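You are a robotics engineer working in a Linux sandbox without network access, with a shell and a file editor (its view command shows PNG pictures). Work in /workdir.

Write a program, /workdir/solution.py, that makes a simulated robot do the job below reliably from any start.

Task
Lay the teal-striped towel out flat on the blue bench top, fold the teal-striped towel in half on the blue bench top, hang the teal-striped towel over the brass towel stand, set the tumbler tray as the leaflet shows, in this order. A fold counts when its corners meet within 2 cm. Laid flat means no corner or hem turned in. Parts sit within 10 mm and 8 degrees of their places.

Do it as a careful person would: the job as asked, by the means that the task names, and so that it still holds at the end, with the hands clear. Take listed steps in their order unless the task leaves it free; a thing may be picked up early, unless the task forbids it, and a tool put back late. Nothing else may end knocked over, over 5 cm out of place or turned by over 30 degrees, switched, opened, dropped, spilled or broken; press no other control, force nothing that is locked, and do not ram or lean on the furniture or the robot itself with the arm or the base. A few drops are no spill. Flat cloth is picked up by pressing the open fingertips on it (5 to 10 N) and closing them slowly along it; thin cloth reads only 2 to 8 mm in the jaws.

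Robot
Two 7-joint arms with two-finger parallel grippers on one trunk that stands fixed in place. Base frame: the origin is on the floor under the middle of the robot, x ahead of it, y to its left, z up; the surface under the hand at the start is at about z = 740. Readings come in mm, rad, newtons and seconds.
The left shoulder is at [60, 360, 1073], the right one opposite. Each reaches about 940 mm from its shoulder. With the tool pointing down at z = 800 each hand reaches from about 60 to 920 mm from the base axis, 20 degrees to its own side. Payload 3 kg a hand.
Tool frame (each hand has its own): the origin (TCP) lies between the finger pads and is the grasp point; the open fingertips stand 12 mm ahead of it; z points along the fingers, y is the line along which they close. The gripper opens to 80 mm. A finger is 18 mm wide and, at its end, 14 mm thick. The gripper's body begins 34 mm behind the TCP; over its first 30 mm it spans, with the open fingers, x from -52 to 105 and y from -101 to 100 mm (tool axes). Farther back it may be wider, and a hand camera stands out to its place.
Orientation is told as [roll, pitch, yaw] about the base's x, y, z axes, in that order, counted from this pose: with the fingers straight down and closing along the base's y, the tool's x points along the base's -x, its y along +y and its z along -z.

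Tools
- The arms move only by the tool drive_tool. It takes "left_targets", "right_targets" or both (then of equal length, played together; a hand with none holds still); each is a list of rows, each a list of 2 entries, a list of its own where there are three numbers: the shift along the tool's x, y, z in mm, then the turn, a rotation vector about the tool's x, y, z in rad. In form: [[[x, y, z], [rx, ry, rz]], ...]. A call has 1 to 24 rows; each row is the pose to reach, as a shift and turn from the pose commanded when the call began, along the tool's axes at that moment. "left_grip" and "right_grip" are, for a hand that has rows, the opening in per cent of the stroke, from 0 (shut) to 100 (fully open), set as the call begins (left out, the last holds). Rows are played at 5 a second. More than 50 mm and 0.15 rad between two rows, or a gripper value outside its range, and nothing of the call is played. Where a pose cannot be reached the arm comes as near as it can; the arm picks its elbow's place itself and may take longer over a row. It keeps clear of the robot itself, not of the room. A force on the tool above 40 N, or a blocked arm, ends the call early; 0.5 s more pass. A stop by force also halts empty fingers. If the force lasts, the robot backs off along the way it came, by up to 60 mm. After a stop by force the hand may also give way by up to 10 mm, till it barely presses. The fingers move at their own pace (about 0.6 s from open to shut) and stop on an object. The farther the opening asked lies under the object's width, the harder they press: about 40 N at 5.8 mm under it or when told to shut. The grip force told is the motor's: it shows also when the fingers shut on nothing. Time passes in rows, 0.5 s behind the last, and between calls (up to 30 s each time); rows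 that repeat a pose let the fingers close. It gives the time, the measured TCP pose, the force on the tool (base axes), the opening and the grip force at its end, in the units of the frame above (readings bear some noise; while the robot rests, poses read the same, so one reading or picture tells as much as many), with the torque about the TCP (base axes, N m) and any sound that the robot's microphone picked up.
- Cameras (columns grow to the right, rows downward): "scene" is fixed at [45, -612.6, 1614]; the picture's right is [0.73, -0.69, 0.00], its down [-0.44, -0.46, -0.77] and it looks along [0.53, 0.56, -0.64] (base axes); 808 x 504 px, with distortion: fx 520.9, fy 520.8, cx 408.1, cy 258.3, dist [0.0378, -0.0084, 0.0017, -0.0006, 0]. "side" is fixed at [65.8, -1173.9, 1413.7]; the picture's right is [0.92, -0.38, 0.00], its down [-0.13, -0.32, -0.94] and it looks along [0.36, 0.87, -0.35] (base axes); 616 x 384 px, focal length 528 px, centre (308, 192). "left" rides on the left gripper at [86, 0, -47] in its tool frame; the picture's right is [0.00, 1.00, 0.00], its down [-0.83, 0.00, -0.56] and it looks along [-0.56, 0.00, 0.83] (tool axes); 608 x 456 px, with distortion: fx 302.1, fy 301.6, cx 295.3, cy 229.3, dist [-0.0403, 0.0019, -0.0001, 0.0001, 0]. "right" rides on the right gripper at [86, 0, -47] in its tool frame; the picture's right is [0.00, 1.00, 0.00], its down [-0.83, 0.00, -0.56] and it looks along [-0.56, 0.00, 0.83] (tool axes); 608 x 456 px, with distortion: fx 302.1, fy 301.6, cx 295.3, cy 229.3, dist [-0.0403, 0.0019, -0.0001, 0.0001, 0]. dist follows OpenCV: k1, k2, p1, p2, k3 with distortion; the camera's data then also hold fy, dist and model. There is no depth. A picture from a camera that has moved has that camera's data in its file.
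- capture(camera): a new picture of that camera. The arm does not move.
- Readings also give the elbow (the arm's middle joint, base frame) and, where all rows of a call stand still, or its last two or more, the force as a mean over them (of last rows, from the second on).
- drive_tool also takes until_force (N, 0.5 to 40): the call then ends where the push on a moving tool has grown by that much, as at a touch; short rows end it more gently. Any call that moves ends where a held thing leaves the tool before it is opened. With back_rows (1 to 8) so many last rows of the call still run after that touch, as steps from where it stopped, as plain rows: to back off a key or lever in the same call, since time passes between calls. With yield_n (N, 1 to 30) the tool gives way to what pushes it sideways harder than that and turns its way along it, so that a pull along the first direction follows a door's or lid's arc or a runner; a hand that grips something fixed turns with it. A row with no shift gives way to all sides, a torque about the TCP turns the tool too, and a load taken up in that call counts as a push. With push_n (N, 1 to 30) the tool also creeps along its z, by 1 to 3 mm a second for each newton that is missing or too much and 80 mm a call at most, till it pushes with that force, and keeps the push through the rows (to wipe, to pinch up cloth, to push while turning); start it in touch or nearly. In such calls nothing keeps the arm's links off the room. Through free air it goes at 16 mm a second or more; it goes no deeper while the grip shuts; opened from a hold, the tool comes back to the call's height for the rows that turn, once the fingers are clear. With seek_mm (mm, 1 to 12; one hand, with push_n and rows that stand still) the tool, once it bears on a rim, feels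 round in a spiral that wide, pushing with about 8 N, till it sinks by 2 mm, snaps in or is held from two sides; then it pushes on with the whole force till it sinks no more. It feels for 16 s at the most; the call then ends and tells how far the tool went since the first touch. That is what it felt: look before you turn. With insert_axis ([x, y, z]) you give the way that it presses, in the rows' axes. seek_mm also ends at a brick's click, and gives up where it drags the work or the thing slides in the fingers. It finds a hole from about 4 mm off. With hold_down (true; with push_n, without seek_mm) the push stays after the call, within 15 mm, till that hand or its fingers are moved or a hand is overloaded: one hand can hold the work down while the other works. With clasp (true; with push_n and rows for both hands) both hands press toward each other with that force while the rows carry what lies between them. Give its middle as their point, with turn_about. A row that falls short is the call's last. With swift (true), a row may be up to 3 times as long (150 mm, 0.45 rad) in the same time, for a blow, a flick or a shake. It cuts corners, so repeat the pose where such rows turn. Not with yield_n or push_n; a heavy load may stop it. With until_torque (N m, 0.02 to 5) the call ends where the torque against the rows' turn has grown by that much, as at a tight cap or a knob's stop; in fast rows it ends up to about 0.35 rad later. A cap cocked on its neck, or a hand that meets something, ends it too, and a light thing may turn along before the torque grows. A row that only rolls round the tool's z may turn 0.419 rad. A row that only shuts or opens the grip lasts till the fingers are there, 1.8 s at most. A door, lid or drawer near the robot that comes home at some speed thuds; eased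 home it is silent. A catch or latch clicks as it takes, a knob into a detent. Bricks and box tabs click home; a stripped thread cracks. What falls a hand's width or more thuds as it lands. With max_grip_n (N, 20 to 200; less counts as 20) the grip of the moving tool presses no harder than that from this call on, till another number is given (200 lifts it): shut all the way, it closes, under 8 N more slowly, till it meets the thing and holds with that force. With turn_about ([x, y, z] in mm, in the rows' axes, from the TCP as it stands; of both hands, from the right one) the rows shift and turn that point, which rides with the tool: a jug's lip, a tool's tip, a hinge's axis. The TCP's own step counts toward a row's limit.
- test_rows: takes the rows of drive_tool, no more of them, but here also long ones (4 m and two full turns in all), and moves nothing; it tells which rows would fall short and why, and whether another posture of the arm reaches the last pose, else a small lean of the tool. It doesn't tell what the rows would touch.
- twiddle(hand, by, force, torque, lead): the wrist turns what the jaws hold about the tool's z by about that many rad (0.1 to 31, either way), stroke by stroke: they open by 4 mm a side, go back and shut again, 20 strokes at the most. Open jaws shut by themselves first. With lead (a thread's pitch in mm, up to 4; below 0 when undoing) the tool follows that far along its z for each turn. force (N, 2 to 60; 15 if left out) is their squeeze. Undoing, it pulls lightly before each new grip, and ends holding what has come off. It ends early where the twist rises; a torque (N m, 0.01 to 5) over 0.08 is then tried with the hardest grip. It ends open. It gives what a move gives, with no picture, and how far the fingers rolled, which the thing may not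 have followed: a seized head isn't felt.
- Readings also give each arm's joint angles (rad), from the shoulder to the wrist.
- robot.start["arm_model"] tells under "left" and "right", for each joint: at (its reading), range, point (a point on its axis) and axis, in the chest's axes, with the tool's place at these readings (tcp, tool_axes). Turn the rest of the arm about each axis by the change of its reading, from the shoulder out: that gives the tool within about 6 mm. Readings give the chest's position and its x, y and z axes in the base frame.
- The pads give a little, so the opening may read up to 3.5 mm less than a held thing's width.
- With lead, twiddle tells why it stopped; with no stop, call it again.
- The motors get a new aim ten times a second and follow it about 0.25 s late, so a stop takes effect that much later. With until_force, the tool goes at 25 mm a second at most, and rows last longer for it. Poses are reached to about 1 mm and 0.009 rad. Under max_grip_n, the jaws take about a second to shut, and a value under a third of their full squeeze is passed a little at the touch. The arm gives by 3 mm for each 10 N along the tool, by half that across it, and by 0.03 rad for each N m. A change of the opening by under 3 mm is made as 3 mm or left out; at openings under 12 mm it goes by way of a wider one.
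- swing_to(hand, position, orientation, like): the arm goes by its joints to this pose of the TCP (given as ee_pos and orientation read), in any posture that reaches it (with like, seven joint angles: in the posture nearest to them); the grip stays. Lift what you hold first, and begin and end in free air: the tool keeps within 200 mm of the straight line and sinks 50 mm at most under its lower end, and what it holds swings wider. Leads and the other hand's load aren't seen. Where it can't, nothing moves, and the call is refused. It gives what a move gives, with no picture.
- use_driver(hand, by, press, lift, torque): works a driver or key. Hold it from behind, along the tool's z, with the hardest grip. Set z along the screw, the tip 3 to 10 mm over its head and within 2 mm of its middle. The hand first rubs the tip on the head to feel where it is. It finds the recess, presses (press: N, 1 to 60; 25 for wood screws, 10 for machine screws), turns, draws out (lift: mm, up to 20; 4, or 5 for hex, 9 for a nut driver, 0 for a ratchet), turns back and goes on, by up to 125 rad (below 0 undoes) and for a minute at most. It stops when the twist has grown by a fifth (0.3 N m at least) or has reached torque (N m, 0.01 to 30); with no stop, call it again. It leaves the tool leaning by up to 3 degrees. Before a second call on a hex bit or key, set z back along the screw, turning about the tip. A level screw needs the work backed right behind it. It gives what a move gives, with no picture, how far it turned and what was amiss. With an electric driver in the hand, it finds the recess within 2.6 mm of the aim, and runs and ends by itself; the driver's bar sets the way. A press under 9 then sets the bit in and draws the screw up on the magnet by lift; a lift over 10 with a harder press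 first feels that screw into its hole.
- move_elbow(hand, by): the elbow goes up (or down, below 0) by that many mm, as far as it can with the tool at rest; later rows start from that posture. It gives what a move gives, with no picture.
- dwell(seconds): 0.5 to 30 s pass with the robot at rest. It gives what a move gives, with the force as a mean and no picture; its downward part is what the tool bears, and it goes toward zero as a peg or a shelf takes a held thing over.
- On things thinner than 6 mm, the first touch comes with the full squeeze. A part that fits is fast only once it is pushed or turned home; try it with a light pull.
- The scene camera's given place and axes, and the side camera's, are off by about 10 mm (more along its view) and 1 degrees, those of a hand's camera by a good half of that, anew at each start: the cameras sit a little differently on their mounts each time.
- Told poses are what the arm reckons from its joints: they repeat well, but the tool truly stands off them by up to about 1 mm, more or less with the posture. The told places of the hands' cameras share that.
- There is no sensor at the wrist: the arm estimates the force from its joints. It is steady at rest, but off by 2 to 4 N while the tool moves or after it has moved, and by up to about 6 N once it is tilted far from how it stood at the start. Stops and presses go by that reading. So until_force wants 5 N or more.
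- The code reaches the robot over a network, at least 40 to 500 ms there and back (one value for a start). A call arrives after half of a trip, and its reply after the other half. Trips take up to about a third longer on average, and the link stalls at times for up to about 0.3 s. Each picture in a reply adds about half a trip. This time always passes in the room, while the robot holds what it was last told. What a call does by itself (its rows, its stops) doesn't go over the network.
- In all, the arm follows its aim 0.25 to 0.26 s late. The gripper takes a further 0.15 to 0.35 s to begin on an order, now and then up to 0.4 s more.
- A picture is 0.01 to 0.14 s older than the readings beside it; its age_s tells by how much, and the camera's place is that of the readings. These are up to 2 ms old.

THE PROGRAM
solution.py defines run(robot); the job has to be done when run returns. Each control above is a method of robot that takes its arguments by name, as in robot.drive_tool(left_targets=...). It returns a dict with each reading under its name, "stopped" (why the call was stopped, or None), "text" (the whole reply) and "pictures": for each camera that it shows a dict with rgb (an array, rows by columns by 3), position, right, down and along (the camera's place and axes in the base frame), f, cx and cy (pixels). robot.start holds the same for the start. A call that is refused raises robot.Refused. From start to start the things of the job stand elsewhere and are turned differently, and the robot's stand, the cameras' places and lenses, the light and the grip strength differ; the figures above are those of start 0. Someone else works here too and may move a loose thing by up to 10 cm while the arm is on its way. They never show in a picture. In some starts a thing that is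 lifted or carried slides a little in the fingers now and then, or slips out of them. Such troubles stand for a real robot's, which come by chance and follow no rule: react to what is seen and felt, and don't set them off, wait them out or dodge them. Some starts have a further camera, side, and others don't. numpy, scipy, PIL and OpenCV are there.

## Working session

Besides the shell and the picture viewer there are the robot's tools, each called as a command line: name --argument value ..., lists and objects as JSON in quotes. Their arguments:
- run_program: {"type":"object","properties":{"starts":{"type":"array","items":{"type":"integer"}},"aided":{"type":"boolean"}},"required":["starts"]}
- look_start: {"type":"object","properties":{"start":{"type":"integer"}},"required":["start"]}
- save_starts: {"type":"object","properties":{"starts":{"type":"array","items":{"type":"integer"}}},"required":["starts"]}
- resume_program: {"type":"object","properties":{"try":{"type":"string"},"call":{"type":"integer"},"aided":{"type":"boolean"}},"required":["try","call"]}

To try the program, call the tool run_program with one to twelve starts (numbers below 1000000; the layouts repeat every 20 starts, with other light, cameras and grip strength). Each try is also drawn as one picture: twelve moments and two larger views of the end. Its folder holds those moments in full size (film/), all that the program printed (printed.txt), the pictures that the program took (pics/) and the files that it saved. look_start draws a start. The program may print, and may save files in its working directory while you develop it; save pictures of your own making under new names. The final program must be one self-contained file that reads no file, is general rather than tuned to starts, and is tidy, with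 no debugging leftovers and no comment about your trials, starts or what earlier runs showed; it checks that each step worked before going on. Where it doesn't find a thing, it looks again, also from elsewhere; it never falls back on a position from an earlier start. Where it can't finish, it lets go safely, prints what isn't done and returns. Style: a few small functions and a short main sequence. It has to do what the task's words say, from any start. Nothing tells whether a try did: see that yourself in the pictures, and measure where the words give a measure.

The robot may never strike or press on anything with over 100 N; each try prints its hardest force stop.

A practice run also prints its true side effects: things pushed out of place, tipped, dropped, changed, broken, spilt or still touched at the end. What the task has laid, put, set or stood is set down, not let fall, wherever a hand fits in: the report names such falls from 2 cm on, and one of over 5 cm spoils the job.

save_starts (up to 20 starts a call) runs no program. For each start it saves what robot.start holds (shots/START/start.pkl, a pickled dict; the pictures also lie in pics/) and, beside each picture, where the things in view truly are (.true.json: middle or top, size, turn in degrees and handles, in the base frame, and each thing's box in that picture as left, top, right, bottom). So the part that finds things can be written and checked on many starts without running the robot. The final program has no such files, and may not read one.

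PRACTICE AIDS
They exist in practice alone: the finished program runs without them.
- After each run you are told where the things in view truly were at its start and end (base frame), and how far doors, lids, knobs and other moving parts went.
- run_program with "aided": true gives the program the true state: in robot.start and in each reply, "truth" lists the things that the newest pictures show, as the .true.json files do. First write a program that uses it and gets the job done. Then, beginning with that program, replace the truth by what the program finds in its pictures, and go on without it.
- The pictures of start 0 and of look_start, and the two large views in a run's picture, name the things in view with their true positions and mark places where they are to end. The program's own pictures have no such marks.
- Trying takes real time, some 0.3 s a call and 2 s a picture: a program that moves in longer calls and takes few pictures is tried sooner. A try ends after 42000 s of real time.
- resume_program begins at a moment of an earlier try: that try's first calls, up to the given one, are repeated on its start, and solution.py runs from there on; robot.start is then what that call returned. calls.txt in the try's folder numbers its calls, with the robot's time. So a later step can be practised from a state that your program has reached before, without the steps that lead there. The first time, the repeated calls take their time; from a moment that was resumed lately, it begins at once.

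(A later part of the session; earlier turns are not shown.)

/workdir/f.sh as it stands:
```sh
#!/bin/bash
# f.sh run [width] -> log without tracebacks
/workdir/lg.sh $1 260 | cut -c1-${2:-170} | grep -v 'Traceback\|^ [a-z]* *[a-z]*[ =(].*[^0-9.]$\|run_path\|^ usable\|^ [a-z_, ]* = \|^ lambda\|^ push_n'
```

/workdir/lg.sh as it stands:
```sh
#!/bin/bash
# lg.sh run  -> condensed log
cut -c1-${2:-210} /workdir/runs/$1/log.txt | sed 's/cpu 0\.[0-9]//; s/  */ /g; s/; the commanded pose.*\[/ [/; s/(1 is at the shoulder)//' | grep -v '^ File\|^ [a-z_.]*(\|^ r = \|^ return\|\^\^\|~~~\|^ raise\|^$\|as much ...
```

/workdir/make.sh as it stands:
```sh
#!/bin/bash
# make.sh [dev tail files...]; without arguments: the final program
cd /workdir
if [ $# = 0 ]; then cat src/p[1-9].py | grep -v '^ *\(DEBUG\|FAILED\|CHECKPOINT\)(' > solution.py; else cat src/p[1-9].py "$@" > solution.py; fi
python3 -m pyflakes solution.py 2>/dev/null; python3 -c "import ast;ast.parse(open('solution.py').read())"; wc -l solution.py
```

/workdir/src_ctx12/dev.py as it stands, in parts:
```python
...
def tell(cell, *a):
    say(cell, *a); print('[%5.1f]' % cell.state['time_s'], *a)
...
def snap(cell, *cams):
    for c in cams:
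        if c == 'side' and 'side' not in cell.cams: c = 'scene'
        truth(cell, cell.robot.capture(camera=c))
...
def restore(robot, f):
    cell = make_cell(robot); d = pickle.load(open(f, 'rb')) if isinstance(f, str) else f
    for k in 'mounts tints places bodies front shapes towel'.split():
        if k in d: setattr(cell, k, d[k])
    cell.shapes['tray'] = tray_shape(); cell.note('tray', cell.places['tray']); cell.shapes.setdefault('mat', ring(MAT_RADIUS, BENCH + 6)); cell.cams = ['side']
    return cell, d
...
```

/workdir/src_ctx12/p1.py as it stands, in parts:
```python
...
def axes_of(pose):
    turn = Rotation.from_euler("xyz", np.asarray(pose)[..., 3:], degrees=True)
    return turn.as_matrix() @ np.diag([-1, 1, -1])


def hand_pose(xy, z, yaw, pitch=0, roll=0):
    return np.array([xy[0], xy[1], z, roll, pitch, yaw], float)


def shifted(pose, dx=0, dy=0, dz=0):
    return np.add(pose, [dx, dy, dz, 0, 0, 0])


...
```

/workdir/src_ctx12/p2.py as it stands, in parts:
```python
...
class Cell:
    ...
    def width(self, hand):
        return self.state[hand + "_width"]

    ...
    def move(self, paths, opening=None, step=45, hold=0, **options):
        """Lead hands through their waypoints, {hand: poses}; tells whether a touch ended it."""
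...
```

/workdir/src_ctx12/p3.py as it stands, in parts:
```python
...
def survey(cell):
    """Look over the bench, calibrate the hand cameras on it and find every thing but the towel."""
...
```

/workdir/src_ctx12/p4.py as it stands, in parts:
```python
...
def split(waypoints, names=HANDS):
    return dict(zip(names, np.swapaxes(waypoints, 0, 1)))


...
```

View /workdir/runs/096_start1008/film.png

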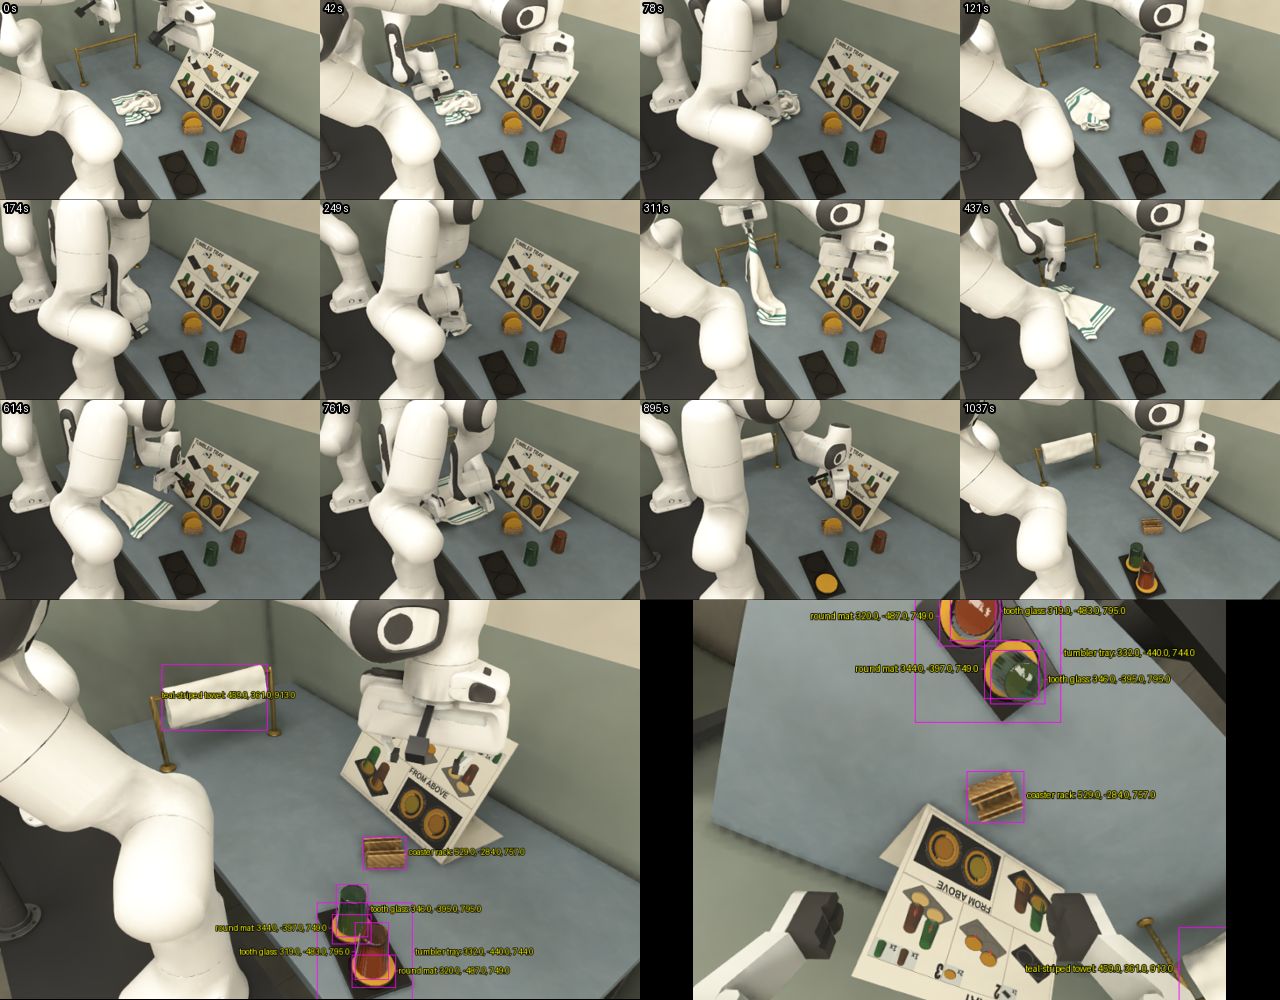

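```bash
cd /workdir && awk '$0 ~ /2(3[5-9]|4[0-9]|5[0-9])\.[0-9]+ ?s/' runs/096_start1008/calls.txt | cut -c1-400 | head -30; head -3 runs/096_start1008/calls.txt | cut -c1-300; grep -n -B12 -A12 "162 N" runs/096_start1008/log.txt | cut -c1-220
```

```text
160 235.1 s drive_tool
161 235.2 s test_rows
162 238.3 s drive_tool
163 238.4 s capture
164 239.4 s drive_tool
165 242.2 s drive_tool
166 243.3 s drive_tool
167 245.0 s drive_tool
168 246.2 s drive_tool
169 246.3 s test_rows
170 247.2 s drive_tool
171 247.2 s test_rows
172 248.7 s drive_tool
173 248.8 s test_rows
174 250.5 s drive_tool
175 250.6 s capture
176 250.7 s test_rows
177 252.2 s drive_tool
178 252.2 s capture
179 252.3 s test_rows
180 253.8 s drive_tool
181 253.8 s capture
182 254.9 s drive_tool
183 257.8 s drive_tool
184 259.0 s drive_tool
1 0.1 s capture
2 0.2 s capture
3 2.1 s drive_tool
146-[219.8] put_down  L [ 460.  174.  808.    0.   -0. -107.] 44.5 R [ 355. -152.  821.    0.   -0.  101.] 0.0 cpu 0.0
147-[219.8] lay_down  L [ 460.  174.  808.    0.   -0. -107.] 44.5 R [ 355. -152.  821.    0.   -0.  101.] 0.0 cpu 0.0
148-    locate teal [ 418.  141. -102.] 240 -> [307.3 270.  -87.5] 0.91
149-    locate teal [418. -59.  78.] 240 -> [ 351.1 -160.6   89.3] 0.49
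150-    locate teal [418. -59.  78.] 240 -> [ 351.  -160.8   89.2] 0.49
151-    locate teal [ 418.  141. -102.] 240 -> [ 512.3  169.  -114.4] 0.80
152-    locate teal [418. -59.  78.] 240 -> [ 371.2 -150.5  109.9] 0.79
153-[232.0] flat [0.91, 0.49, 0.8, 0.79] [ 85. 235. 143. 235.] [ 307.  270.  351. -161.  512.  169.  371. -151.]
154-[232.0] plan_flat diagonal [418.  36.   0.] L [ 326.   41. 1126.    0.    2.   -0.] 0.0 R [ 420. -450. 1121.    0.    0.   32.] 80.0 cpu 0.0
155-    locate striped [ 252. -155.   42.] 30 -> [ 249.6 -150.3   49. ] 1.00
156-    [245.0] stop/sound: stopped in row 1 (right hand): the force on the tool passed its limit at 40 N (the readings are from after the stop); the commanded pose is now the measured one []
157-    [246.2] stop/sound: stopped in row 3 (right hand): the force on the tool passed its limit at 49 N (the readings are from after the stop); the commanded pose is now the measured one []
158:    [247.2] stop/sound: stopped in row 2 (right hand): the force on the tool passed its limit at 162 N (the readings are from after the stop); the commanded pose is now the measured one []
159-    locate striped [ 376. -158.  198.] 30 -> [ 385.2 -154.9  170.9] 0.92
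160-    locate striped [ 385. -155.  171.] 30 -> [ 385.7 -155.4  190.3] 0.90
161-    locate striped [ 386. -155.  190.] 30 -> [ 386.1 -158.4  190.6] 0.92
162-[260.7] pinch right  L [ 420.  450. 1120.   -0.    0.  -33.] 80.0 R [ 386. -157.  755.    0.    0.   11.] 2.7 cpu 0.2
163-[260.7] take_any_end right L [ 420.  450. 1120.   -0.    0.  -33.] 80.0 R [ 386. -157.  755.    0.    0.   11.] 2.7 cpu 0.4
164-[276.2] trail right  L [ 420.  450. 1120.   -0.    0.  -33.] 80.0 R [ 380. -111.  840.   -0.   -0.   90.] 2.3 cpu 0.1
165-    locate striped [380. 161. -90.] 150 -> [332.7 201.6 -30. ] 0.87
166-    locate striped [333. 202. -30.] 30 -> [335.1 205.4  -5.2] 0.95
167-    locate striped [335. 205.  -5.] 30 -> [336.  206.3  -5.7] 0.94
168-[290.8] pinch left  L [337. 205. 762.  -0.   0.  -6.] 2.7 R [ 380. -110.  840.    0.    0.   90.] 2.3 cpu 0.2
169-[296.5] put_down  L [337. 205. 762.  -0.   0.  -6.] 2.7 R [ 358. -111.  806.   -0.    0.   90.] 43.7 cpu 0.0
170-[314.1] trail left  L [381. 211. 840.   0.   0. -90.] 2.3 R [ 421. -449. 1121.    0.    0.   33.] 79.6 cpu 0.1
```

```bash
cd /workdir && cat > src/t.py <<'EOF'
def run(robot):
    cell, d = restore(robot, '/workdir/runs/096_start1008/survey.pkl'); cell.state = dict(robot.start)
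    def st(): tell(cell, cell.pose('right'), cell.width('right'), cell.state['right_contact_force'], cell.state['right_joint angles'], cell.state['right_elbow'], cell.state.get('stopped'))
    print(cell.front); st(); snap(cell, 'right', 'side')
    for k in range(2):
        pose = cell.pose('right')
        try: cell.move({'right': [pose]}, 0, hold=3, push_n=7, insert_axis=(-axes_of(pose)[2]).tolist(), max_grip_n=200)
        except Setback as e: pass
        st(); snap(cell, 'right', 'side')
EOF
./make.sh src/dev.py src/t.py
```

```text
1787 solution.py
```

resume_program --try "096_start1008" --call 166

```text
start 1008: the program ran to its end; ended at 247 s after 8 calls; force stops 1, the hardest at 110 N; side effects: service towel is still touched; picture: runs/097_start1008/film.png
truly, at the start (base frame, mm): 
truly, at the end (base frame, mm): 
218
[243.3] [ 252. -149.  758.    0.   10.   49.] 44.1 [-1.6, -1.9, -1.0] [0.148, 0.293, 0.473, 2.864, -0.759, 0.251, 0.517] [214.0, -299.1, 1354.0] None
[245.3] [ 252. -149.  754.   -0.   10.   49.] 5.5 [-1.9, -1.8, -3.6] [0.175, 0.311, 0.442, 2.855, -0.789, 0.25, 0.541] [219.0, -296.2, 1351.1] stopped in row 1 (right hand): the force on the tool passed its limit at 110 N (the readings are from after the stop); the commanded pose is now the measured one
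[246.9] [ 252. -149.  754.   -0.   10.   49.] 4.7 [-3.2, -3.3, 5.5] [0.176, 0.311, 0.438, 2.854, -0.792, 0.246, 0.543] [219.0, -296.2, 1351.1] None
```

```bash
cd /workdir && ls runs/097_start1008/pics runs/097_start1008/film; cat tmp/pp.py | head -30; python3 tmp/pp.py 0.9 2 097_start1008:1,2,4,5 2>&1 | tail -2
```

```text
runs/097_start1008/film:
00_0s.png
01_21s.png
02_34s.png
03_53s.png
04_70s.png
05_92s.png
06_106s.png
07_129s.png
08_156s.png
09_187s.png
10_211s.png
11_247s.png

runs/097_start1008/pics:
197_right.json
197_right.png
198_side.json
198_side.png
200_right.json
200_right.png
201_side.json
201_side.png
203_right.json
203_right.png
204_side.json
204_side.png
import cv2,glob,sys,numpy as np
# pp.py scale cols run:n,n,n run:n
sc,cols=float(sys.argv[1]),int(sys.argv[2]); ims=[]
for a in sys.argv[3:]:
    r,ns=a.split(':')
    for n in ns.split(','):
        f=glob.glob(f'/workdir/runs/{r}/pics/{int(n):03d}_*.png')[0]; im=cv2.resize(cv2.imread(f),(608,456)); cv2.putText(im,r[-3:]+':'+n,(5,22),0,.7,(0,0,255),2); ims.append(im)
while len(ims)%cols: ims.append(ims[0]*0)
cv2.imwrite('/workdir/tmp/s.png',cv2.resize(np.vstack([np.hstack(ims[i:i+cols]) for i in range(0,len(ims),cols)]),None,fx=sc,fy=sc,interpolation=cv2.INTER_AREA))
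      ~~~~~~~~~~~~~~~~~~~~~~~~~~~~~~~~~~~~~~~~~~~~~~~~~~~~~~~^^^
IndexError: list index out of range
```

```bash
cd /workdir && python3 tmp/pp.py 1 2 097_start1008:197,198,200,201
```

```text
(no output)
```

View /workdir/tmp/s.png

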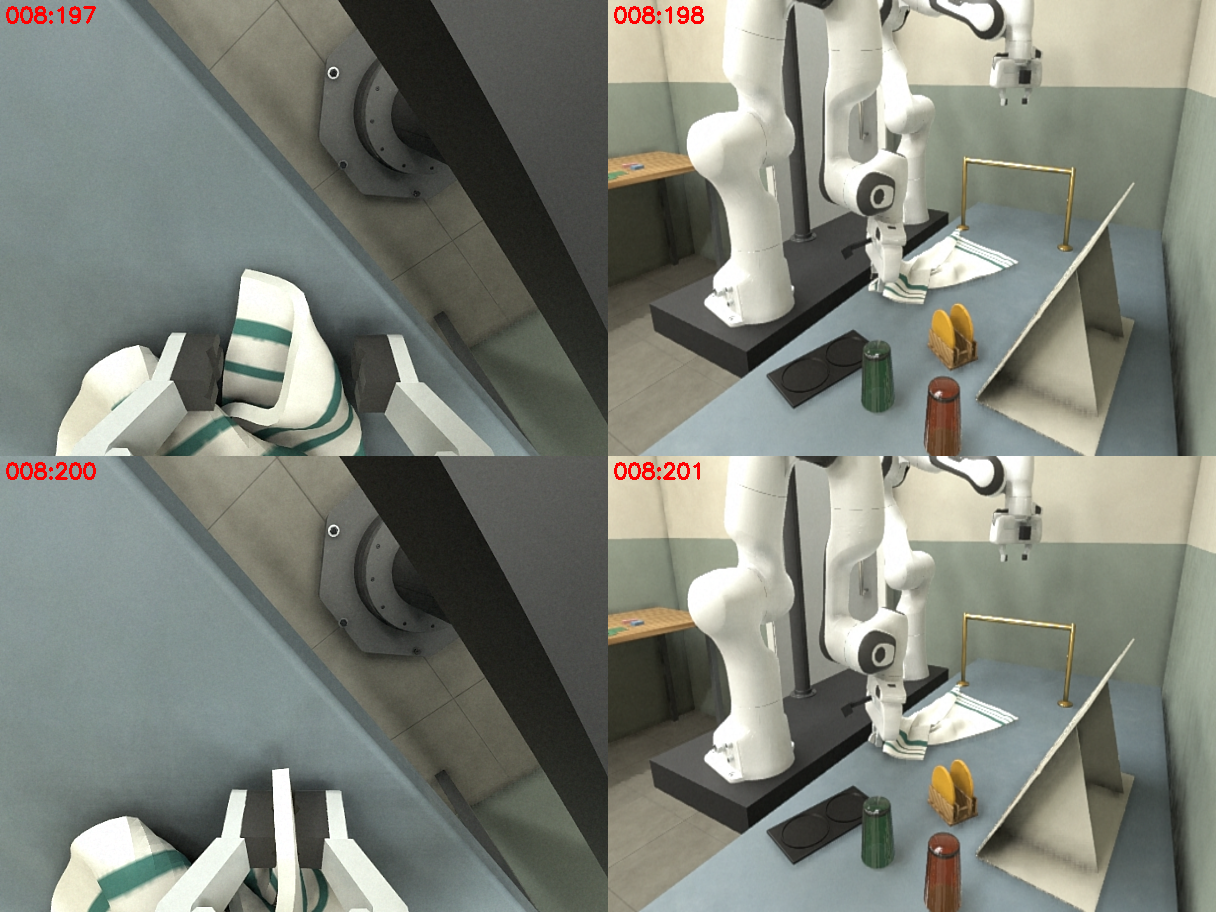

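```bash
cd /workdir && for f in runs/0[5-9]*/log.txt; do grep -H -A6 "passed its limit" $f | grep -v "locate\|posture" | awk -v f=$f '/passed its limit/{match($0,/\[[0-9.]+\]/); t=substr($0,RSTART,RLENGTH); match($0,/\((left|right)/); h=substr($0,RSTART+1,RLENGTH-1); match($0,/at [0-9]+ N/); printf "%s %s %s %s | ", f, t, h, substr($0,RSTART,RLENGTH); getline; sub(/^[^[]*/,""); print substr($0,1,150)}'; done | sed 's#runs/##; s#/log.txt##' | tail -50
```

```text
076_start606 [778.4] right at 40 N | [778.4] Traceback (most recent call last):
076_start606  right at 40 N | 
076_start606 [797.7] right at 43 N | [799.3] stop/sound: stopped in row 5 (right hand): the force on the tool passed its limit at 54 N (the readings are from after the stop); the commande
076_start606 [799.3] right at 54 N | [799.3] Traceback (most recent call last):
076_start606  right at 54 N | 
076_start606 [821.9] right at 46 N | [824.2] slide right  L [ 419.  450. 1119.   -0.    0.  -32.] 80.0 R [ 313. -633.  854.   -1.   -0.   65.] 0.0 cpu 0.1
076_start606 [912.0] right at 40 N | [914.0] stop/sound: stopped in row 7 (right hand): the force on the tool passed its limit at 40 N (the readings are from after the stop); the commande
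076_start606 [914.0] right at 40 N | [914.0] Traceback (most recent call last):
076_start606  right at 40 N | 
076_start606 [936.5] right at 40 N | [940.3] pick_up mat  L [ 419.  450. 1119.   -0.    0.  -33.] 80.0 R [ 292. -604.  802.   -0.   -0.  -15.] 71.5 cpu 0.0
076_start606 [960.4] right at 40 N | [964.7] pick_up mat  L [ 419.  450. 1119.   -0.    0.  -33.] 80.0 R [ 314. -633.  801.   -0.    0.   30.] 71.5 cpu 0.0
076_start606 [1076.5] right at 40 N | [1080.1] slide right  L [ 419.  449. 1119.   -0.    0.  -33.] 80.0 R [ 338. -716.  843.    1.   30.  170.] 0.0 cpu 0.2
077_start606 [67.2] right at 63 N | [ 69.9] slide right  L [ 420.  450. 1119.   -0.    0.  -33.] 80.0 R [ 314. -633.  853.   -0.    0.   65.] 0.0 cpu 0.0
077_start606 [154.8] right at 40 N | [159.0] pick_up mat  L [ 420.  450. 1119.   -0.    0.  -33.] 80.0 R [ 312. -658.  802.    0.    0.   75.] 72.0 cpu 0.0
077_start606 [178.3] right at 40 N | [182.5] pick_up mat  L [ 420.  450. 1119.   -0.    0.  -33.] 80.0 R [ 331. -637.  802.    0.    0.  -15.] 71.8 cpu 0.0
077_start606 [294.9] right at 44 N | [298.6] pick_up mat  L [ 420.  450. 1119.   -0.    0.  -33.] 80.0 R [ 283. -590.  802.    0.    0.  -45.] 71.5 cpu 0.0
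078_start606 [51.6] right at 46 N | [ 55.3] pick_up mat  L [ 420.  450. 1120.   -0.    0.  -33.] 80.0 R [ 312. -631.  801.    0.    0.   30.] 71.2 cpu 0.0
078_start606 [308.6] right at 40 N | [311.2] stop/sound: stopped in row 3 (right hand): the force on the tool passed its limit at 40 N (the readings are from after the stop); the commande
078_start606 [315.2] right at 57 N | [315.2] SETBACK stopped in row 17 (right hand): the force on the tool passed its limit at 57 N (the readings are from after the stop); t mat_step>move
078_start606  right at 57 N | 
078_start606 [343.8] right at 40 N | [349.2] slide right  L [ 420.  450. 1119.   -0.    0.  -33.] 80.0 R [ 451. -635.  854.   -0.   -0.   65.] 0.0 cpu 0.1
078_start606 [373.4] right at 41 N | [376.0] stop/sound: stopped in row 9 (right hand): the force on the tool passed its limit at 40 N (the readings are from after the stop); the commande
078_start606 [376.0] right at 40 N | [376.0] Traceback (most recent call last):
078_start606  right at 40 N | 
078_start606 [471.8] right at 40 N | [475.5] pick_up mat  L [ 420.  449. 1120.   -0.    0.  -33.] 80.0 R [ 312. -632.  800.   -0.    0.   30.] 71.5 cpu 0.0
078_start606 [524.3] right at 40 N | [528.0] pick_up mat  L [ 420.  449. 1119.   -0.    0.  -33.] 80.0 R [ 313. -632.  801.    0.    0.   30.] 71.5 cpu 0.0
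078_start606 [557.6] right at 40 N | [563.6] slide right  L [ 420.  450. 1120.   -0.    0.  -33.] 80.0 R [ 293. -482.  844.    0.   30.   40.] 0.0 cpu 0.1
078_start606 [585.1] right at 54 N | [586.4] stop/sound: stopped in row 4 (right hand): the force on the tool passed its limit at 86 N (the readings are from after the stop); the commande
078_start606 [586.4] right at 86 N | [586.4] Traceback (most recent call last):
078_start606  right at 86 N | 
078_start606 [613.4] right at 83 N | [614.7] stop/sound: stopped in row 3 (right hand): the force on the tool passed its limit at 46 N (the readings are from after the stop); the commande
078_start606 [614.7] right at 46 N | [614.7] Traceback (most recent call last):
078_start606  right at 46 N | 
078_start606 [642.9] right at 79 N | [647.6] slide right  L [ 420.  450. 1119.   -0.    0.  -33.] 80.0 R [ 301. -671.  853.   -1.    0.   65.] 0.0 cpu 0.1
078_start606 [719.8] right at 40 N | [719.8] set_down  L [ 420.  450. 1120.   -0.    0.  -33.] 80.0 R [ 314. -634.  761.    0.    0.   30.] 71.8 cpu 0.0
078_start606 [828.5] right at 42 N | [833.7] slide right  L [ 420.  449. 1120.   -0.    0.  -33.] 80.0 R [ 416. -712.  853.   -0.    0.   65.] 0.0 cpu 0.1
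078_start606 [854.3] right at 40 N | [859.8] slide right  L [ 420.  450. 1120.   -0.    0.  -33.] 80.0 R [ 419. -714.  854.   -0.   -0.   65.] 0.0 cpu 0.1
079_start606 [52.4] right at 40 N | [58.5] stop/sound: stopped in row 5 (right hand): the held thing left the tool; the commanded pose is now the measured one ['heard: thud']
080_start606 [144.7] right at 40 N | [144.7] SETBACK stopped in row 1 (right hand): the force on the tool passed its limit at 40 N (the readings are from after the stop); th mat_step>move
080_start606  right at 40 N | 
080_start606 [273.0] right at 42 N | [277.5] pick_up mat  L [ 420.  450. 1119.   -0.    0.  -32.] 80.0 R [ 263. -607.  802.    0.   -0.  -30.] 72.0 cpu 0.0
080_start606 [440.9] right at 40 N | [447.5] slide right  L [ 420.  450. 1119.   -0.    0.  -32.] 80.0 R [ 420. -692.  853.   -0.   -0.   65.] 0.0 cpu 0.1
080_start606 [514.3] right at 40 N | [518.3] pick_up mat  L [ 420.  450. 1119.   -0.    0.  -32.] 80.0 R [ 309. -635.  801.    0.    0.   30.] 71.5 cpu 0.0
080_start606 [576.2] right at 55 N | [580.3] pick_up mat  L [ 420.  450. 1119.   -0.    0.  -32.] 80.0 R [ 306. -636.  801.    0.   -0.   30.] 71.8 cpu 0.0
080_start606 [683.8] right at 53 N | [687.5] pick_up mat  L [ 420.  450. 1119.   -0.    0.  -32.] 80.0 R [ 307. -628.  801.    0.    0.   30.] 71.5 cpu 0.0
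080_start606 [759.8] right at 41 N | [765.9] slide right  L [ 420.  450. 1119.   -0.    0.  -32.] 80.0 R [ 386. -500.  854.   -0.   15.  -40.] 0.0 cpu 0.3
096_start1008 [245.0] right at 40 N | [246.2] stop/sound: stopped in row 3 (right hand): the force on the tool passed its limit at 49 N (the readings are from after the stop); the commande
096_start1008 [247.2] right at 162 N | [260.7] pinch right  L [ 420.  450. 1120.   -0.    0.  -33.] 80.0 R [ 386. -157.  755.    0.    0.   11.] 2.7 cpu 0.2
096_start1010 [300.0] right at 40 N | [304.8] slide right  L [ 421.  450. 1119.   -0.   -0.  -33.] 79.8 R [ 319. -472.  844.    0.   30.   65.] 0.0 cpu 0.1
097_start1008 [245.3] right at 110 N | [245.3] [ 252. -149.  754.   -0.   10.   49.] 5.5 [-1.9, -1.8, -3.6] [0.175, 0.311, 0.442, 2.855, -0.789, 0.25, 0.541] [219.0, -296.2, 1351.1] stopped
```

```bash
cd /workdir && for f in runs/0[3-9]*/log.txt; do case $f in *07[5-9]_start606*|*080_start606*) continue;; esac; grep -A8 "stop/sound.*passed its limit" $f | grep -v "locate\|posture" | awk -v f=$f '/stop.sound.*passed its limit/{match($0,/\[[0-9.]+\]/); t=substr($0,RSTART,RLENGTH); match($0,/\((left|right)/); h=substr($0,RSTART+1,RLENGTH-1); match($0,/at [0-9]+ N/); printf "%s %s %s %s | ", f, t, h, substr($0,RSTART,RLENGTH); getline; sub(/^[^[]*/,""); gsub(/  +/," "); print substr($0,1,130)}'; done | sed 's#runs/##; s#/log.txt##' | tail -50; echo; cat runs/0[6-9]*/log.txt | grep "pinch \(left\|right\)" | python3 -c "
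import sys,re,numpy as np,collections
c=collections.Counter()
for l in sys.stdin:
    m=re.findall(r'\[([^\]]*)\]',l)
    try: p=np.array(m[1 if 'pinch left' in l else 2].replace('-',' -').split(),float)
    except: continue
    c[int(p[2])]+=1
print(sorted(c.items()))"
```

```text
037_start0 [80.5] left at 56 N | [ 80.5] SETBACK stopped in row 5 (left hand): the force on the tool passed its limit at 56 N (the readings are from after the stop
043_start12 [142.7] left at 45 N | [142.7] SETBACK stopped in row 3 (left hand): the force on the tool passed its limit at 45 N (the readings are from after the stop
043_start12 [426.1] left at 45 N | [426.1] SETBACK stopped in row 3 (left hand): the force on the tool passed its limit at 45 N (the readings are from after the stop
046_start12 [131.6] left at 40 N | [131.6] SETBACK stopped in row 6 (left hand): the force on the tool passed its limit at 40 N (the readings are from after the stop
049_start211 [763.3] right at 53 N | [767.5] joints right [-0.7, -0.6, 0.3, 2.5, 0.2, 1.2, -1.0]
049_start218 [457.7] right at 48 N | [457.7] SETBACK stopped in row 1 (right hand): the force on the tool passed its limit at 48 N (the readings are from after the sto
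049_start218 [498.5] right at 42 N | [498.5] SETBACK stopped in row 1 (right hand): the force on the tool passed its limit at 42 N (the readings are from after the sto
049_start218 [2687.0] right at 48 N | [2687.0] SETBACK stopped in row 1 (right hand): the force on the tool passed its limit at 48 N (the readings are from after the st
049_start218 [2728.4] right at 50 N | [2728.4] SETBACK stopped in row 1 (right hand): the force on the tool passed its limit at 50 N (the readings are from after the st
054_start305 [423.5] right at 40 N | [423.5] SETBACK stopped in row 5 (right hand): the force on the tool passed its limit at 40 N (the readings are from after the sto
054_start305 [440.2] right at 40 N | [440.2] SETBACK stopped in row 5 (right hand): the force on the tool passed its limit at 40 N (the readings are from after the sto
054_start305 [458.8] right at 40 N | [458.8] SETBACK stopped in row 5 (right hand): the force on the tool passed its limit at 40 N (the readings are from after the sto
059_start305 [5.4] right at 40 N | [11.2] stop/sound: stopped in row 3 (right hand): the force on the tool passed its limit at 55 N (the readings are from after the 
059_start305 [17.2] right at 62 N | [31.6] stop/sound: stopped in row 5 (right hand): the force on the tool passed its limit at 56 N (the readings are from after the 
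060_start411 [558.0] left at 41 N | [559.4] pinch left L [342. 382. 755. 0. 30. -49.] 6.9 R [ 418. -450. 1120. 0. -0. 33.] 80.0 cpu 0.3
068_start606 [282.4] right at 71 N | [282.4] SETBACK stopped in row 3 (right hand): the force on the tool passed its limit at 71 N (the readings are from after the sto
068_start606 [304.1] right at 49 N | [305.3] stop/sound: stopped in row 3 (right hand): the force on the tool passed its limit at 40 N (the readings are from after the
068_start606 [324.5] right at 131 N | [324.5] SETBACK stopped in row 3 (right hand): the force on the tool passed its limit at 131 N (the readings are from after the st
068_start606 [344.2] right at 40 N | [348.3] slide right L [ 421. 450. 1120. 0. 0. -33.] 80.0 R [ 294. -583. 858. 0. -0. 65.] 0.0 cpu 0.1
068_start618 [298.6] right at 58 N | [ 385.5 -281.9 77.8] 0.77
068_start619 [327.3] right at 47 N | [ 343.1 -443.6 94.3] 0.76
069_start606 [286.1] right at 41 N | [286.1] SETBACK stopped in row 7 (right hand): the force on the tool passed its limit at 41 N (the readings are from after the sto
069_start606 [309.3] right at 40 N | [309.3] SETBACK stopped in row 7 (right hand): the force on the tool passed its limit at 40 N (the readings are from after the sto
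069_start606 [334.1] right at 40 N | [337.2] slide right L [ 422. 450. 1120. -0. 0. -33.] 80.0 R [ 437. -660. 860. -0. 0. 65.] 0.0 cpu 0.1
069_start606 [356.4] right at 41 N | [359.4] slide right L [ 422. 450. 1120. -0. 0. -33.] 80.0 R [ 437. -664. 860. -0. 0. 65.] 0.0 cpu 0.1
069_start606 [378.1] right at 40 N | [379.4] stop/sound: stopped in row 4 (right hand): the force on the tool passed its limit at 40 N (the readings are from after the
069_start606 [409.2] right at 42 N | [412.3] slide right L [ 422. 450. 1120. 0. 0. -33.] 80.0 R [ 482. -668. 858. -0. 0. 65.] 0.0 cpu 0.1
071_start606 [292.6] right at 40 N | [295.3] slide right L [ 421. 450. 1120. 0. 0. -33.] 80.0 R [ 313. -633. 856. 0. -0. 65.] 0.0 cpu 0.0
096_start1008 [245.0] right at 40 N | [246.2] stop/sound: stopped in row 3 (right hand): the force on the tool passed its limit at 49 N (the readings are from after the
096_start1008 [247.2] right at 162 N | [260.7] pinch right L [ 420. 450. 1120. -0. 0. -33.] 80.0 R [ 386. -157. 755. 0. 0. 11.] 2.7 cpu 0.2
096_start1010 [300.0] right at 40 N | [304.8] slide right L [ 421. 450. 1119. -0. -0. -33.] 79.8 R [ 319. -472. 844. 0. 30. 65.] 0.0 cpu 0.1
097_start1008 [245.3] right at 110 N | [245.3] [ 252. -149. 754. -0. 10. 49.] 5.5 [-1.9, -1.8, -3.6] [0.175, 0.311, 0.442, 2.855, -0.789, 0.25, 0.541] [219.0, -296.2, 13

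[(752, 1), (753, 1), (754, 1), (755, 18), (756, 225), (757, 118), (758, 74), (759, 129), (760, 39), (761, 11), (762, 10), (763, 4), (764, 3), (765, 1), (766, 2), (768, 1), (770, 1)]
```

```bash
cd /workdir && cat > src/t.py <<'EOF'
def run(robot):
    np.set_printoptions(precision=1)
    cell, d = restore(robot, '/workdir/runs/096_start1008/survey.pkl'); cell.state = dict(robot.start)
    def st(tag): tell(cell, tag, cell.pose('right')[2].round(1), cell.width('right'), cell.state['right_contact_force'], (cell.state.get('stopped') or '')[30:85])
    H = 'right'
    cell.move({H: [shifted(cell.pose(H), dz=80)]})
    for pitch in (0, 10):
      base = hand_pose([330, -260], 775, 49, pitch)
      cell.move({H: [shifted(base, dz=60), base]})
      for op in (66, 44, 22, 0):
        cell.move({H: [base]}, op, hold=3)
        cell.move({H: [shifted(base, dz=-13)]})
        with suppress(Setback): cell.move({H: [shifted(base, dz=-30)]}, step=1, until_force=6)
        st('touch p%d op%d' % (pitch, op))
        cell.move({H: [base]})
      for z0, hold in ((761, 2), (761, 2), (761, 6), (761, 6), (758, 6)):
        cell.move({H: [base]}, 44, hold=3)
        cell.move({H: [shifted(base, dz=z0 - 775)]})
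        pose = cell.pose(H); o = dict(push_n=7, insert_axis=(-axes_of(pose)[2]).tolist())
        with suppress(Setback): cell.move({H: [pose]}, 44, hold=hold, **o)
        st('press p%d z%d h%d' % (pitch, z0, hold))
        with suppress(Setback): cell.move({H: [cell.pose(H)]}, 0, hold=3, max_grip_n=200, **o)
        st('   shut')
        with suppress(Setback): cell.move({H: [shifted(cell.pose(H), dz=10)]})
EOF
./make.sh src/dev.py src/t.py
```

```text
1802 solution.py
```

resume_program --try "096_start1008" --call 166

```text
start 1008: the program ran to its end; ended at 354 s after 85 calls; force stops 10, the hardest at 89 N; side effects: none; picture: runs/098_start1008/film.png
truly, at the start (base frame, mm): 
truly, at the end (base frame, mm): 
[253.0] touch p0 op66 752.5 65.9 [-2.6, -5.1, -4.2] : the force on the tool changed by as much as was asked
[259.4] touch p0 op44 752.4 44.1 [-1.5, -3.2, -2.7] : the force on the tool changed by as much as was asked
[265.4] touch p0 op22 752.6 21.8 [-1.0, -1.5, -2.5] : the force on the tool changed by as much as was asked
[271.4] touch p0 op0 752.4 0.0 [0.7, -1.7, -1.8] : the force on the tool changed by as much as was asked
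[275.4] press p0 z761 h2 752.5 44.1 [0.3, -0.6, -0.3] 
[276.7]    shut 752.5 0.0 [-0.2, -0.7, -0.2]  the force on the tool passed its limit at 46 N (the re
[281.2] press p0 z761 h2 752.4 43.3 [-1.5, -2.5, -0.6] 
[283.2]    shut 752.4 0.0 [-2.8, -2.2, 7.6] 
[288.0] press p0 z761 h6 752.5 44.5 [-1.1, 0.0, 5.4] 
[289.2]    shut 753.5 34.3 [-0.3, -1.0, -1.8]  the force on the tool passed its limit at 44 N (the re
[293.5] press p0 z761 h6 752.7 44.5 [-3.0, -0.4, -4.9]  the force on the tool passed its limit at 72 N (the re
[294.9]    shut 753.1 0.0 [-1.7, -1.4, -1.9]  the force on the tool passed its limit at 40 N (the re
[299.8] press p0 z758 h6 752.4 44.1 [-4.5, -0.6, 8.9] 
[300.9]    shut 752.4 36.3 [-2.1, -1.0, -3.1]  the force on the tool passed its limit at 40 N (the re
[307.8] touch p10 op66 754.0 66.3 [-4.0, -1.3, -1.7] : the force on the tool changed by as much as was asked
[313.5] touch p10 op44 753.7 44.1 [-1.4, -1.1, -1.5] : the force on the tool changed by as much as was asked
[319.2] touch p10 op22 754.1 22.2 [-2.2, -3.5, -1.7] : the force on the tool changed by as much as was asked
[325.0] touch p10 op0 753.8 0.0 [-0.4, -2.4, -3.1] : the force on the tool changed by as much as was asked
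[329.0] press p10 z761 h2 753.7 44.1 [-1.9, -2.2, 0.2] 
[330.0]    shut 754.3 12.9 [-1.5, -1.3, -3.6]  the force on the tool passed its limit at 48 N (the re
[334.0] press p10 z761 h2 753.8 44.1 [-4.3, -0.8, 4.0] 
[335.0]    shut 753.9 39.4 [-1.5, -0.9, -1.4]  the force on the tool passed its limit at 40 N (the re
[339.8] press p10 z761 h6 753.8 44.5 [-3.4, -1.6, 4.9] 
[341.0]    shut 754.3 0.0 [-0.5, -1.1, -3.1]  the force on the tool passed its limit at 83 N (the re
[345.1] press p10 z761 h6 754.1 43.7 [-0.4, -2.4, -2.5]  the force on the tool passed its limit at 40 N (the re
[346.9]    shut 753.8 0.0 [-2.7, -2.2, 5.2] 
[351.7] press p10 z758 h6 753.8 43.7 [-4.5, -3.0, 8.7] 
[352.8]    shut 754.1 3.5 [-2.2, -3.4, -3.3]  the force on the tool passed its limit at 89 N (the re
```

```bash
cd /workdir && cat > src/t.py <<'EOF'
def run(robot):
    np.set_printoptions(precision=1)
    cell, d = restore(robot, '/workdir/runs/096_start1008/survey.pkl'); cell.state = dict(robot.start)
    def st(tag): tell(cell, tag, cell.pose('right')[:3].round(1), cell.width('right'), cell.state['right_contact_force'], (cell.state.get('stopped') or '')[50:85])
    H = 'right'
    cell.move({H: [shifted(cell.pose(H), dz=80)]})
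    for pitch in (0, 10):
      base = hand_pose([330, -260], 775, 49, pitch); zc = 752.4 + 0.14 * pitch
      for depth in (-1.5, -0.5, 0.5, 1.5, 1.5, 2.5):
        cell.move({H: [base]}, 44, hold=3)
        cell.move({H: [shifted(base, dz=-14)]})
        low = shifted(base, dz=zc - depth - 775)
        with suppress(Setback): cell.move({H: [low]}, step=1.5, until_force=10)
        st('down p%d depth %.1f' % (pitch, depth))
        with suppress(Setback): cell.state.update(cell.robot.drive_tool(right_targets=[[[0, 0, 0], [0, 0, 0]]] * 4, right_grip=0, max_grip_n=200))
        st('   shut')
        with suppress(Setback): cell.state.update(cell.robot.drive_tool(right_targets=[[[0, 3 * k, 0], [0, 0, 0]] for k in range(10)]))
        st('   slide')
        with suppress(Setback): cell.move({H: [shifted(cell.pose(H), dz=10)]})
EOF
./make.sh src/dev.py src/t.py
```

```text
1797 solution.py
```

resume_program --try "096_start1008" --call 166

```text
start 1008: the program ran to its end; ended at 353 s after 73 calls; force stops 3, the hardest at 60 N; side effects: none; picture: runs/099_start1008/film.png
truly, at the start (base frame, mm): 
truly, at the end (base frame, mm): 
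shut [ 329.9 -259.3  754.2] 0.0 [-0.2, -2.6, -2.1] 
[254.4]    slide [ 309.7 -242.   754.6] 0.0 [-0.6, -2.2, -2.0] 
[259.2] down p0 depth -0.5 [ 329.6 -260.7  753.3] 44.1 [-3.3, -2.9, -4.1] 
[260.9]    shut [ 330.1 -260.4  753.3] 0.0 [-3.5, -3.4, -3.3] 
[263.5]    slide [ 309.5 -242.7  753.3] 0.0 [-3.1, -3.6, -3.7] 
[268.1] down p0 depth 0.5 [ 330.2 -259.9  752.7] 43.7 [-0.8, -2.1, -1.7] 
[269.2]    shut [ 329.1 -259.2  752.6] 0.0 [-0.4, -2.9, -1.5] ol passed its limit at 60 N (the re
[271.8]    slide [ 308.7 -241.8  752.6] 3.9 [-0.1, -1.7, -1.8] 
[276.6] down p0 depth 1.5 [ 330.7 -260.3  752.4] 44.1 [0.4, -2.3, -0.2] 
[277.6]    shut [ 330.4 -260.4  752.5] 3.5 [-0.8, -1.1, -2.9] ol passed its limit at 40 N (the re
[280.1]    slide [ 310.3 -243.2  752.9] 32.0 [-1.9, -3.3, -2.6] 
[285.2] down p0 depth 1.5 [ 329.6 -259.5  752.5] 44.1 [-2.4, -0.6, -2.5] ol changed by as much as was asked;
[287.3]    shut [ 329.7 -259.5  752.5] 0.0 [-2.4, -0.7, -2.5] 
[289.9]    slide [ 309.6 -242.2  752.9] 0.0 [0.5, -0.5, -3.9] 
[295.0] down p0 depth 2.5 [ 330.1 -259.7  752.5] 43.7 [-0.6, -0.8, -2.6] ol changed by as much as was asked;
[296.7]    shut [ 330.  -259.8  752.6] 0.0 [-1.4, -0.9, -2.2] 
[299.3]    slide [ 309.4 -242.3  752.8] 0.0 [-2.4, -0.8, -2.2] 
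[303.7] down p10 depth -1.5 [ 330. -259.  756.] 44.1 [-2.0, -2.1, -3.9] 
[305.5]    shut [ 330.1 -259.   756. ] 0.0 [-2.0, -2.1, -3.9] 
[308.0]    slide [ 310.  -241.8  756.2] 0.0 [-1.9, -2.4, -2.3] 
[312.4] down p10 depth -0.5 [ 330.1 -259.8  754.7] 44.5 [-1.1, -0.8, -3.7] 
[314.2]    shut [ 330.2 -259.9  754.8] 0.0 [-1.3, -0.8, -3.8] 
[316.7]    slide [ 309.8 -242.2  753.9] 0.0 [-1.9, -2.6, -2.7] 
[321.3] down p10 depth 0.5 [ 330.2 -260.   753.8] 44.1 [-1.3, -1.7, -1.8] 
[323.2]    shut [ 330.2 -260.1  753.8] 0.0 [-1.0, -2.1, -2.3] 
[325.8]    slide [ 309.6 -242.4  754.1] 0.0 [-1.2, -1.7, -2.5] 
[330.4] down p10 depth 1.5 [ 330.6 -259.5  753.9] 44.5 [-2.0, -1.0, 1.0] 
[332.4]    shut [ 329.6 -259.1  753.8] 0.0 [-3.2, -1.6, 1.1] 
[334.9]    slide [ 310.3 -242.5  753.8] 0.0 [2.0, -4.4, 2.0] 
[339.5] down p10 depth 1.5 [ 330.  -259.5  753.8] 44.1 [-3.3, -1.5, 1.7] 
[341.3]    shut [ 329.8 -259.2  753.8] 0.0 [-2.7, -1.4, 1.9] 
[343.9]    slide [ 310.2 -242.9  753.8] 0.0 [0.5, -2.5, 3.9] 
[348.7] down p10 depth 2.5 [ 330.7 -260.1  753.4] 43.7 [-2.7, -1.3, 4.3] 
[349.8]    shut [ 330.5 -260.   754.4] 30.8 [-3.4, -2.7, -3.0] ol passed its limit at 49 N (the re
[352.3]    slide [ 310.1 -242.4  754. ] 30.8 [-3.5, -1.9, -1.7]
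```

```bash
cd /workdir && ./f.sh 096_start1001 200 | grep -v "posture\| edge -\?1 " | awk '/CHECKPOINT flat/{p=1} p' | head -70; grep -h "fold error" runs/096_*/log.txt
```

```text
[139.4] CHECKPOINT flat
 locate teal [ 564. -131. 78.] 200 -> [438.6 -88.4 91. ] 0.95
 locate teal [ 564. -131. 78.] 200 -> [689.1 -92.1 90.9] 0.87
[144.3] hem_shift [-45. 40.] L [ 534. -29. 1086. 0. 9. -0.] 0.0 R [ 419. -450. 1121. 0. 0. 32.] 79.9 
[157.5] slide left L [519. 60. 852. -0. 0. -65.] 69.7 R [ 420. -450. 1120. 0. 0. 32.] 79.9 
 locate teal [520. -90. 78.] 200 -> [401.3 -53.5 87.2] 0.94
 locate teal [520. -90. 78.] 200 -> [650.3 -50.9 93.4] 0.87
[161.9] hem_shift L [ 488. 10. 1086. 0. 9. 0.] 0.0 R [ 420. -450. 1120. -0. 0. 33.] 79.9 
 locate teal [401. -53. 87.] 30 -> [403.1 -52.3 86.2] 0.96
[172.7] pinch left L [404. -37. 756. 1. -0. -4.] 5.7 R [ 420. -450. 1120. -0. 0. 33.] 79.9 
 locate teal [650. -51. 93.] 30 -> [647.3 -52.1 91. ] 0.97
[188.5] pinch right L [410. -16. 798. -18. 0. -4.] 5.7 R [646. -51. 757. -0. 10. 181.] 3.8 
[188.5] plan_fold [394. 114. 0.] L [410. -16. 798. -18. 0. -4.] 5.7 R [646. -51. 757. -0. 10. 181.] 3.8 
 locate teal [414. 243. 0.] 60 -> [423. 245.5 0.2] 0.98
 locate teal [414. -15. 0.] 60 -> [417.3 -9.2 3.1] 0.95
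[204.3] lower [394. 114. 0.] [400. 119. -1.] [4. 4.] 255.0
 locate teal [423. 247. -1.] 120 -> [414.8 245.1 2.3] 0.94
 locate teal [417. -11. -1.] 120 -> [399.8 -13.1 -4.9] 0.97
[218.2] fold error [ -8. -0. -17. -4.] [400. 119. -1.]
 locate teal [415. 245. 2.] 30 -> [414.5 239.1 -0.7] 0.97
[234.7] pinch left L [415. 239. 759. 0. -0. -91.] 5.7 R [ 420. -449. 1121. -0. -0. 33.] 79.9 
 locate teal [400. -13. -5.] 30 -> [399.5 -8.1 -2.1] 0.91
[246.7] pinch right L [415. 239. 759. 0. -0. -91.] 5.7 R [399. -7. 758. -0. -0. 88.] 4.3 
[246.7] plan_fold [394. 114. 0.] L [415. 239. 759. 0. -0. -91.] 5.7 R [399. -7. 758. -0. -0. 88.] 4.3 
 locate teal [414. 243. 0.] 60 -> [417. 238.5 0.4] 0.97
 locate teal [414. -15. 0.] 60 -> [417.4 -13.6 1.1] 0.95
[261.6] lower [394. 114. 0.] [397. 112. 0.] [5. 3.] 252.0
 locate teal [417. 241. 0.] 120 -> [406.3 244.5 2.6] 0.96
 locate teal [417. -17. 0.] 120 -> [400.6 -16.8 -5.7] 0.97
[275.1] fold error [-11. 6. -17. -3.] [397. 112. 0.]
 locate teal [406. 245. 3.] 30 -> [407. 238.1 -0.6] 0.99
[291.8] pinch left L [408. 238. 759. 1. -0. -90.] 7.8 R [ 419. -449. 1121. -0. 0. 32.] 79.9 
 locate teal [401. -17. -6.] 30 -> [397.2 -6.7 -3.4] 0.84
[303.5] pinch right L [408. 238. 758. 1. -0. -90.] 7.8 R [397. -5. 759. -0. -0. 87.] 4.3 
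[303.5] plan_fold [394. 114. 0.] L [408. 238. 758. 1. -0. -90.] 7.8 R [397. -5. 759. -0. -0. 87.] 4.3 
 locate teal [414. 243. 0.] 60 -> [0. 0. 0.] 0.00
[317.1] plan_fold [394. 114. 0.] L [509. 240. 860. 0. 0. -90.] 4.3 R [508. -12. 859. 0. -0. 90.] 4.1 
 locate teal [414. 243. 0.] 60 -> [0. 0. 0.] 0.00
[330.6] plan_fold [394. 114. 0.] L [509. 241. 860. -0. 0. -90.] 4.3 R [509. -12. 860. 0. 0. 90.] 4.1 
 locate teal [414. 243. 0.] 60 -> [0. 0. 0.] 0.00
[344.2] SETBACK a corner of the hem stays turned in fold_step>check_fold>fold_over>lay_lower_half
[363.5] put_down L [442. 225. 815. -0. -0. -90.] 44.3 R [442. -28. 812. 0. 0. 90.] 44.0 
[363.5] lay_down L [442. 225. 815. -0. -0. -90.] 44.3 R [442. -28. 812. 0. 0. 90.] 44.0 
 locate teal [ 494. -161. 78.] 200 -> [455.4 -24.5 78.1] 0.35
 locate teal [ 494. -161. 78.] 200 -> [494.2 -17.9 154.3] 0.41
 locate teal [ 494. -161. 78.] 200 -> [445.1 -23.8 90.7] 0.27
 locate teal [ 494. -161. 78.] 200 -> [463.9 -30.1 116.9] 0.30
[378.4] SETBACK the towel's hem was not found fold_step>find_hem
[382.9] lay_down L [ 506. -61. 1087. 0. 16. 0.] 0.0 R [ 419. -450. 1119. 0. -0. 33.] 79.9 
 locate teal [ 494. -161. 78.] 200 -> [457.1 -22.6 83.2] 0.36
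 locate teal [ 494. -161. 78.] 200 -> [500. -18. 154.] 0.37
 locate teal [ 494. -161. 78.] 200 -> [451.1 -24.6 93.1] 0.32
 locate teal [ 494. -161. 78.] 200 -> [451.1 -24.8 93. ] 0.32
[386.4] SETBACK the towel's hem was not found fold_step>find_hem
[391.0] lay_down L [ 421. -62. 1079. -0. 2. 0.] 0.0 R [ 420. -450. 1120. 0. 0. 32.] 79.9 
[391.0] SETBACK the towel's hem was not found towel_steps>persist
[394.7] lay_down L [ 421. -62. 1079. -0. 2. 0.] 0.0 R [ 420. -450. 1120. 0. 0. 32.] 79.9 
 locate teal [ 494. 199. -102.] 240 -> [421.4 219.8 -61.9] 0.89
 locate teal [494. -1. 78.] 240 -> [422.5 219. 44.3] 0.43
 locate teal [494. -1. 78.] 240 -> [446.9 240.6 1.8] 0.92
 locate teal [ 494. 199. -102.] 240 -> [402. 210.6 -74.8] 0.38
 locate teal [ 494. 199. -102.] 240 -> [448.7 240.5 1.2] 0.91
 locate teal [494. -1. 78.] 240 -> [417.7 202.2 62. ] 0.30
 locate teal [494. -1. 78.] 240 -> [450.5 172.9 11.2] 0.40
[398.3] flat [0.89, 0.92, 0.91, 0.4] [455. 508. 508. 455.] [421. 220. 447. 241. 449. 240. 451. 173.]
 locate teal [ 650. -144. 123.] 120 -> [0. 0. 0.] 0.00
 locate striped [ 650. -144. 123.] 120 -> [0. 0. 0.] 0.00
 locate teal [216. -59. 43.] 120 -> [0. 0. 0.] 0.00
 locate striped [216. -59. 43.] 120 -> [0. 0. 0.] 0.00
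 locate teal [783. 451. 218.] 120 -> [0. 0. 0.] 0.00
[188.5] fold error [ -5.   3. -10.  -2.] [321. 103.  -0.]
[218.2] fold error [ -8.  -0. -17.  -4.] [400. 119.  -1.]
[275.1] fold error [-11.   6. -17.  -3.] [397. 112.   0.]
[736.9] fold error [-10.   2.  -6.  13.] [400. 115.  -2.]
[153.0] fold error [ -6.   3. -10.  -1.] [352.  72.   0.]
[197.7] fold error [ -3.   2. -10.  -2.] [490. 119.  -1.]
[139.2] fold error [-9.  5. -8.  0.] [347. 175.  -2.]
[181.3] fold error [ -9.   1. -17.  -3.] [280. -28.  -0.]
[238.9] fold error [ -6.   7. -13.  -3.] [286. -27.   0.]
[182.0] fold error [-3. -0. -8. -2.] [285. -30.   2.]
[225.1] fold error [-6.  8. -6.  3.] [302.  80.  -5.]
[797.5] fold error [-5.  2. -9.  1.] [286.  52.   1.]
[1285.6] fold error [ -5.   6. -12.  -2.] [328. 197.  -2.]
[164.7] fold error [-5. -1. -7. -2.] [281. -31.  -1.]
[439.1] fold error [-10.   5. -18.  -2.] [329. 174.   0.]
[500.8] fold error [ -9.   9. -16.  -1.] [330. 169.   1.]
[906.3] fold error [ -2.   1. -14.  -3.] [321. 163.   2.]
```

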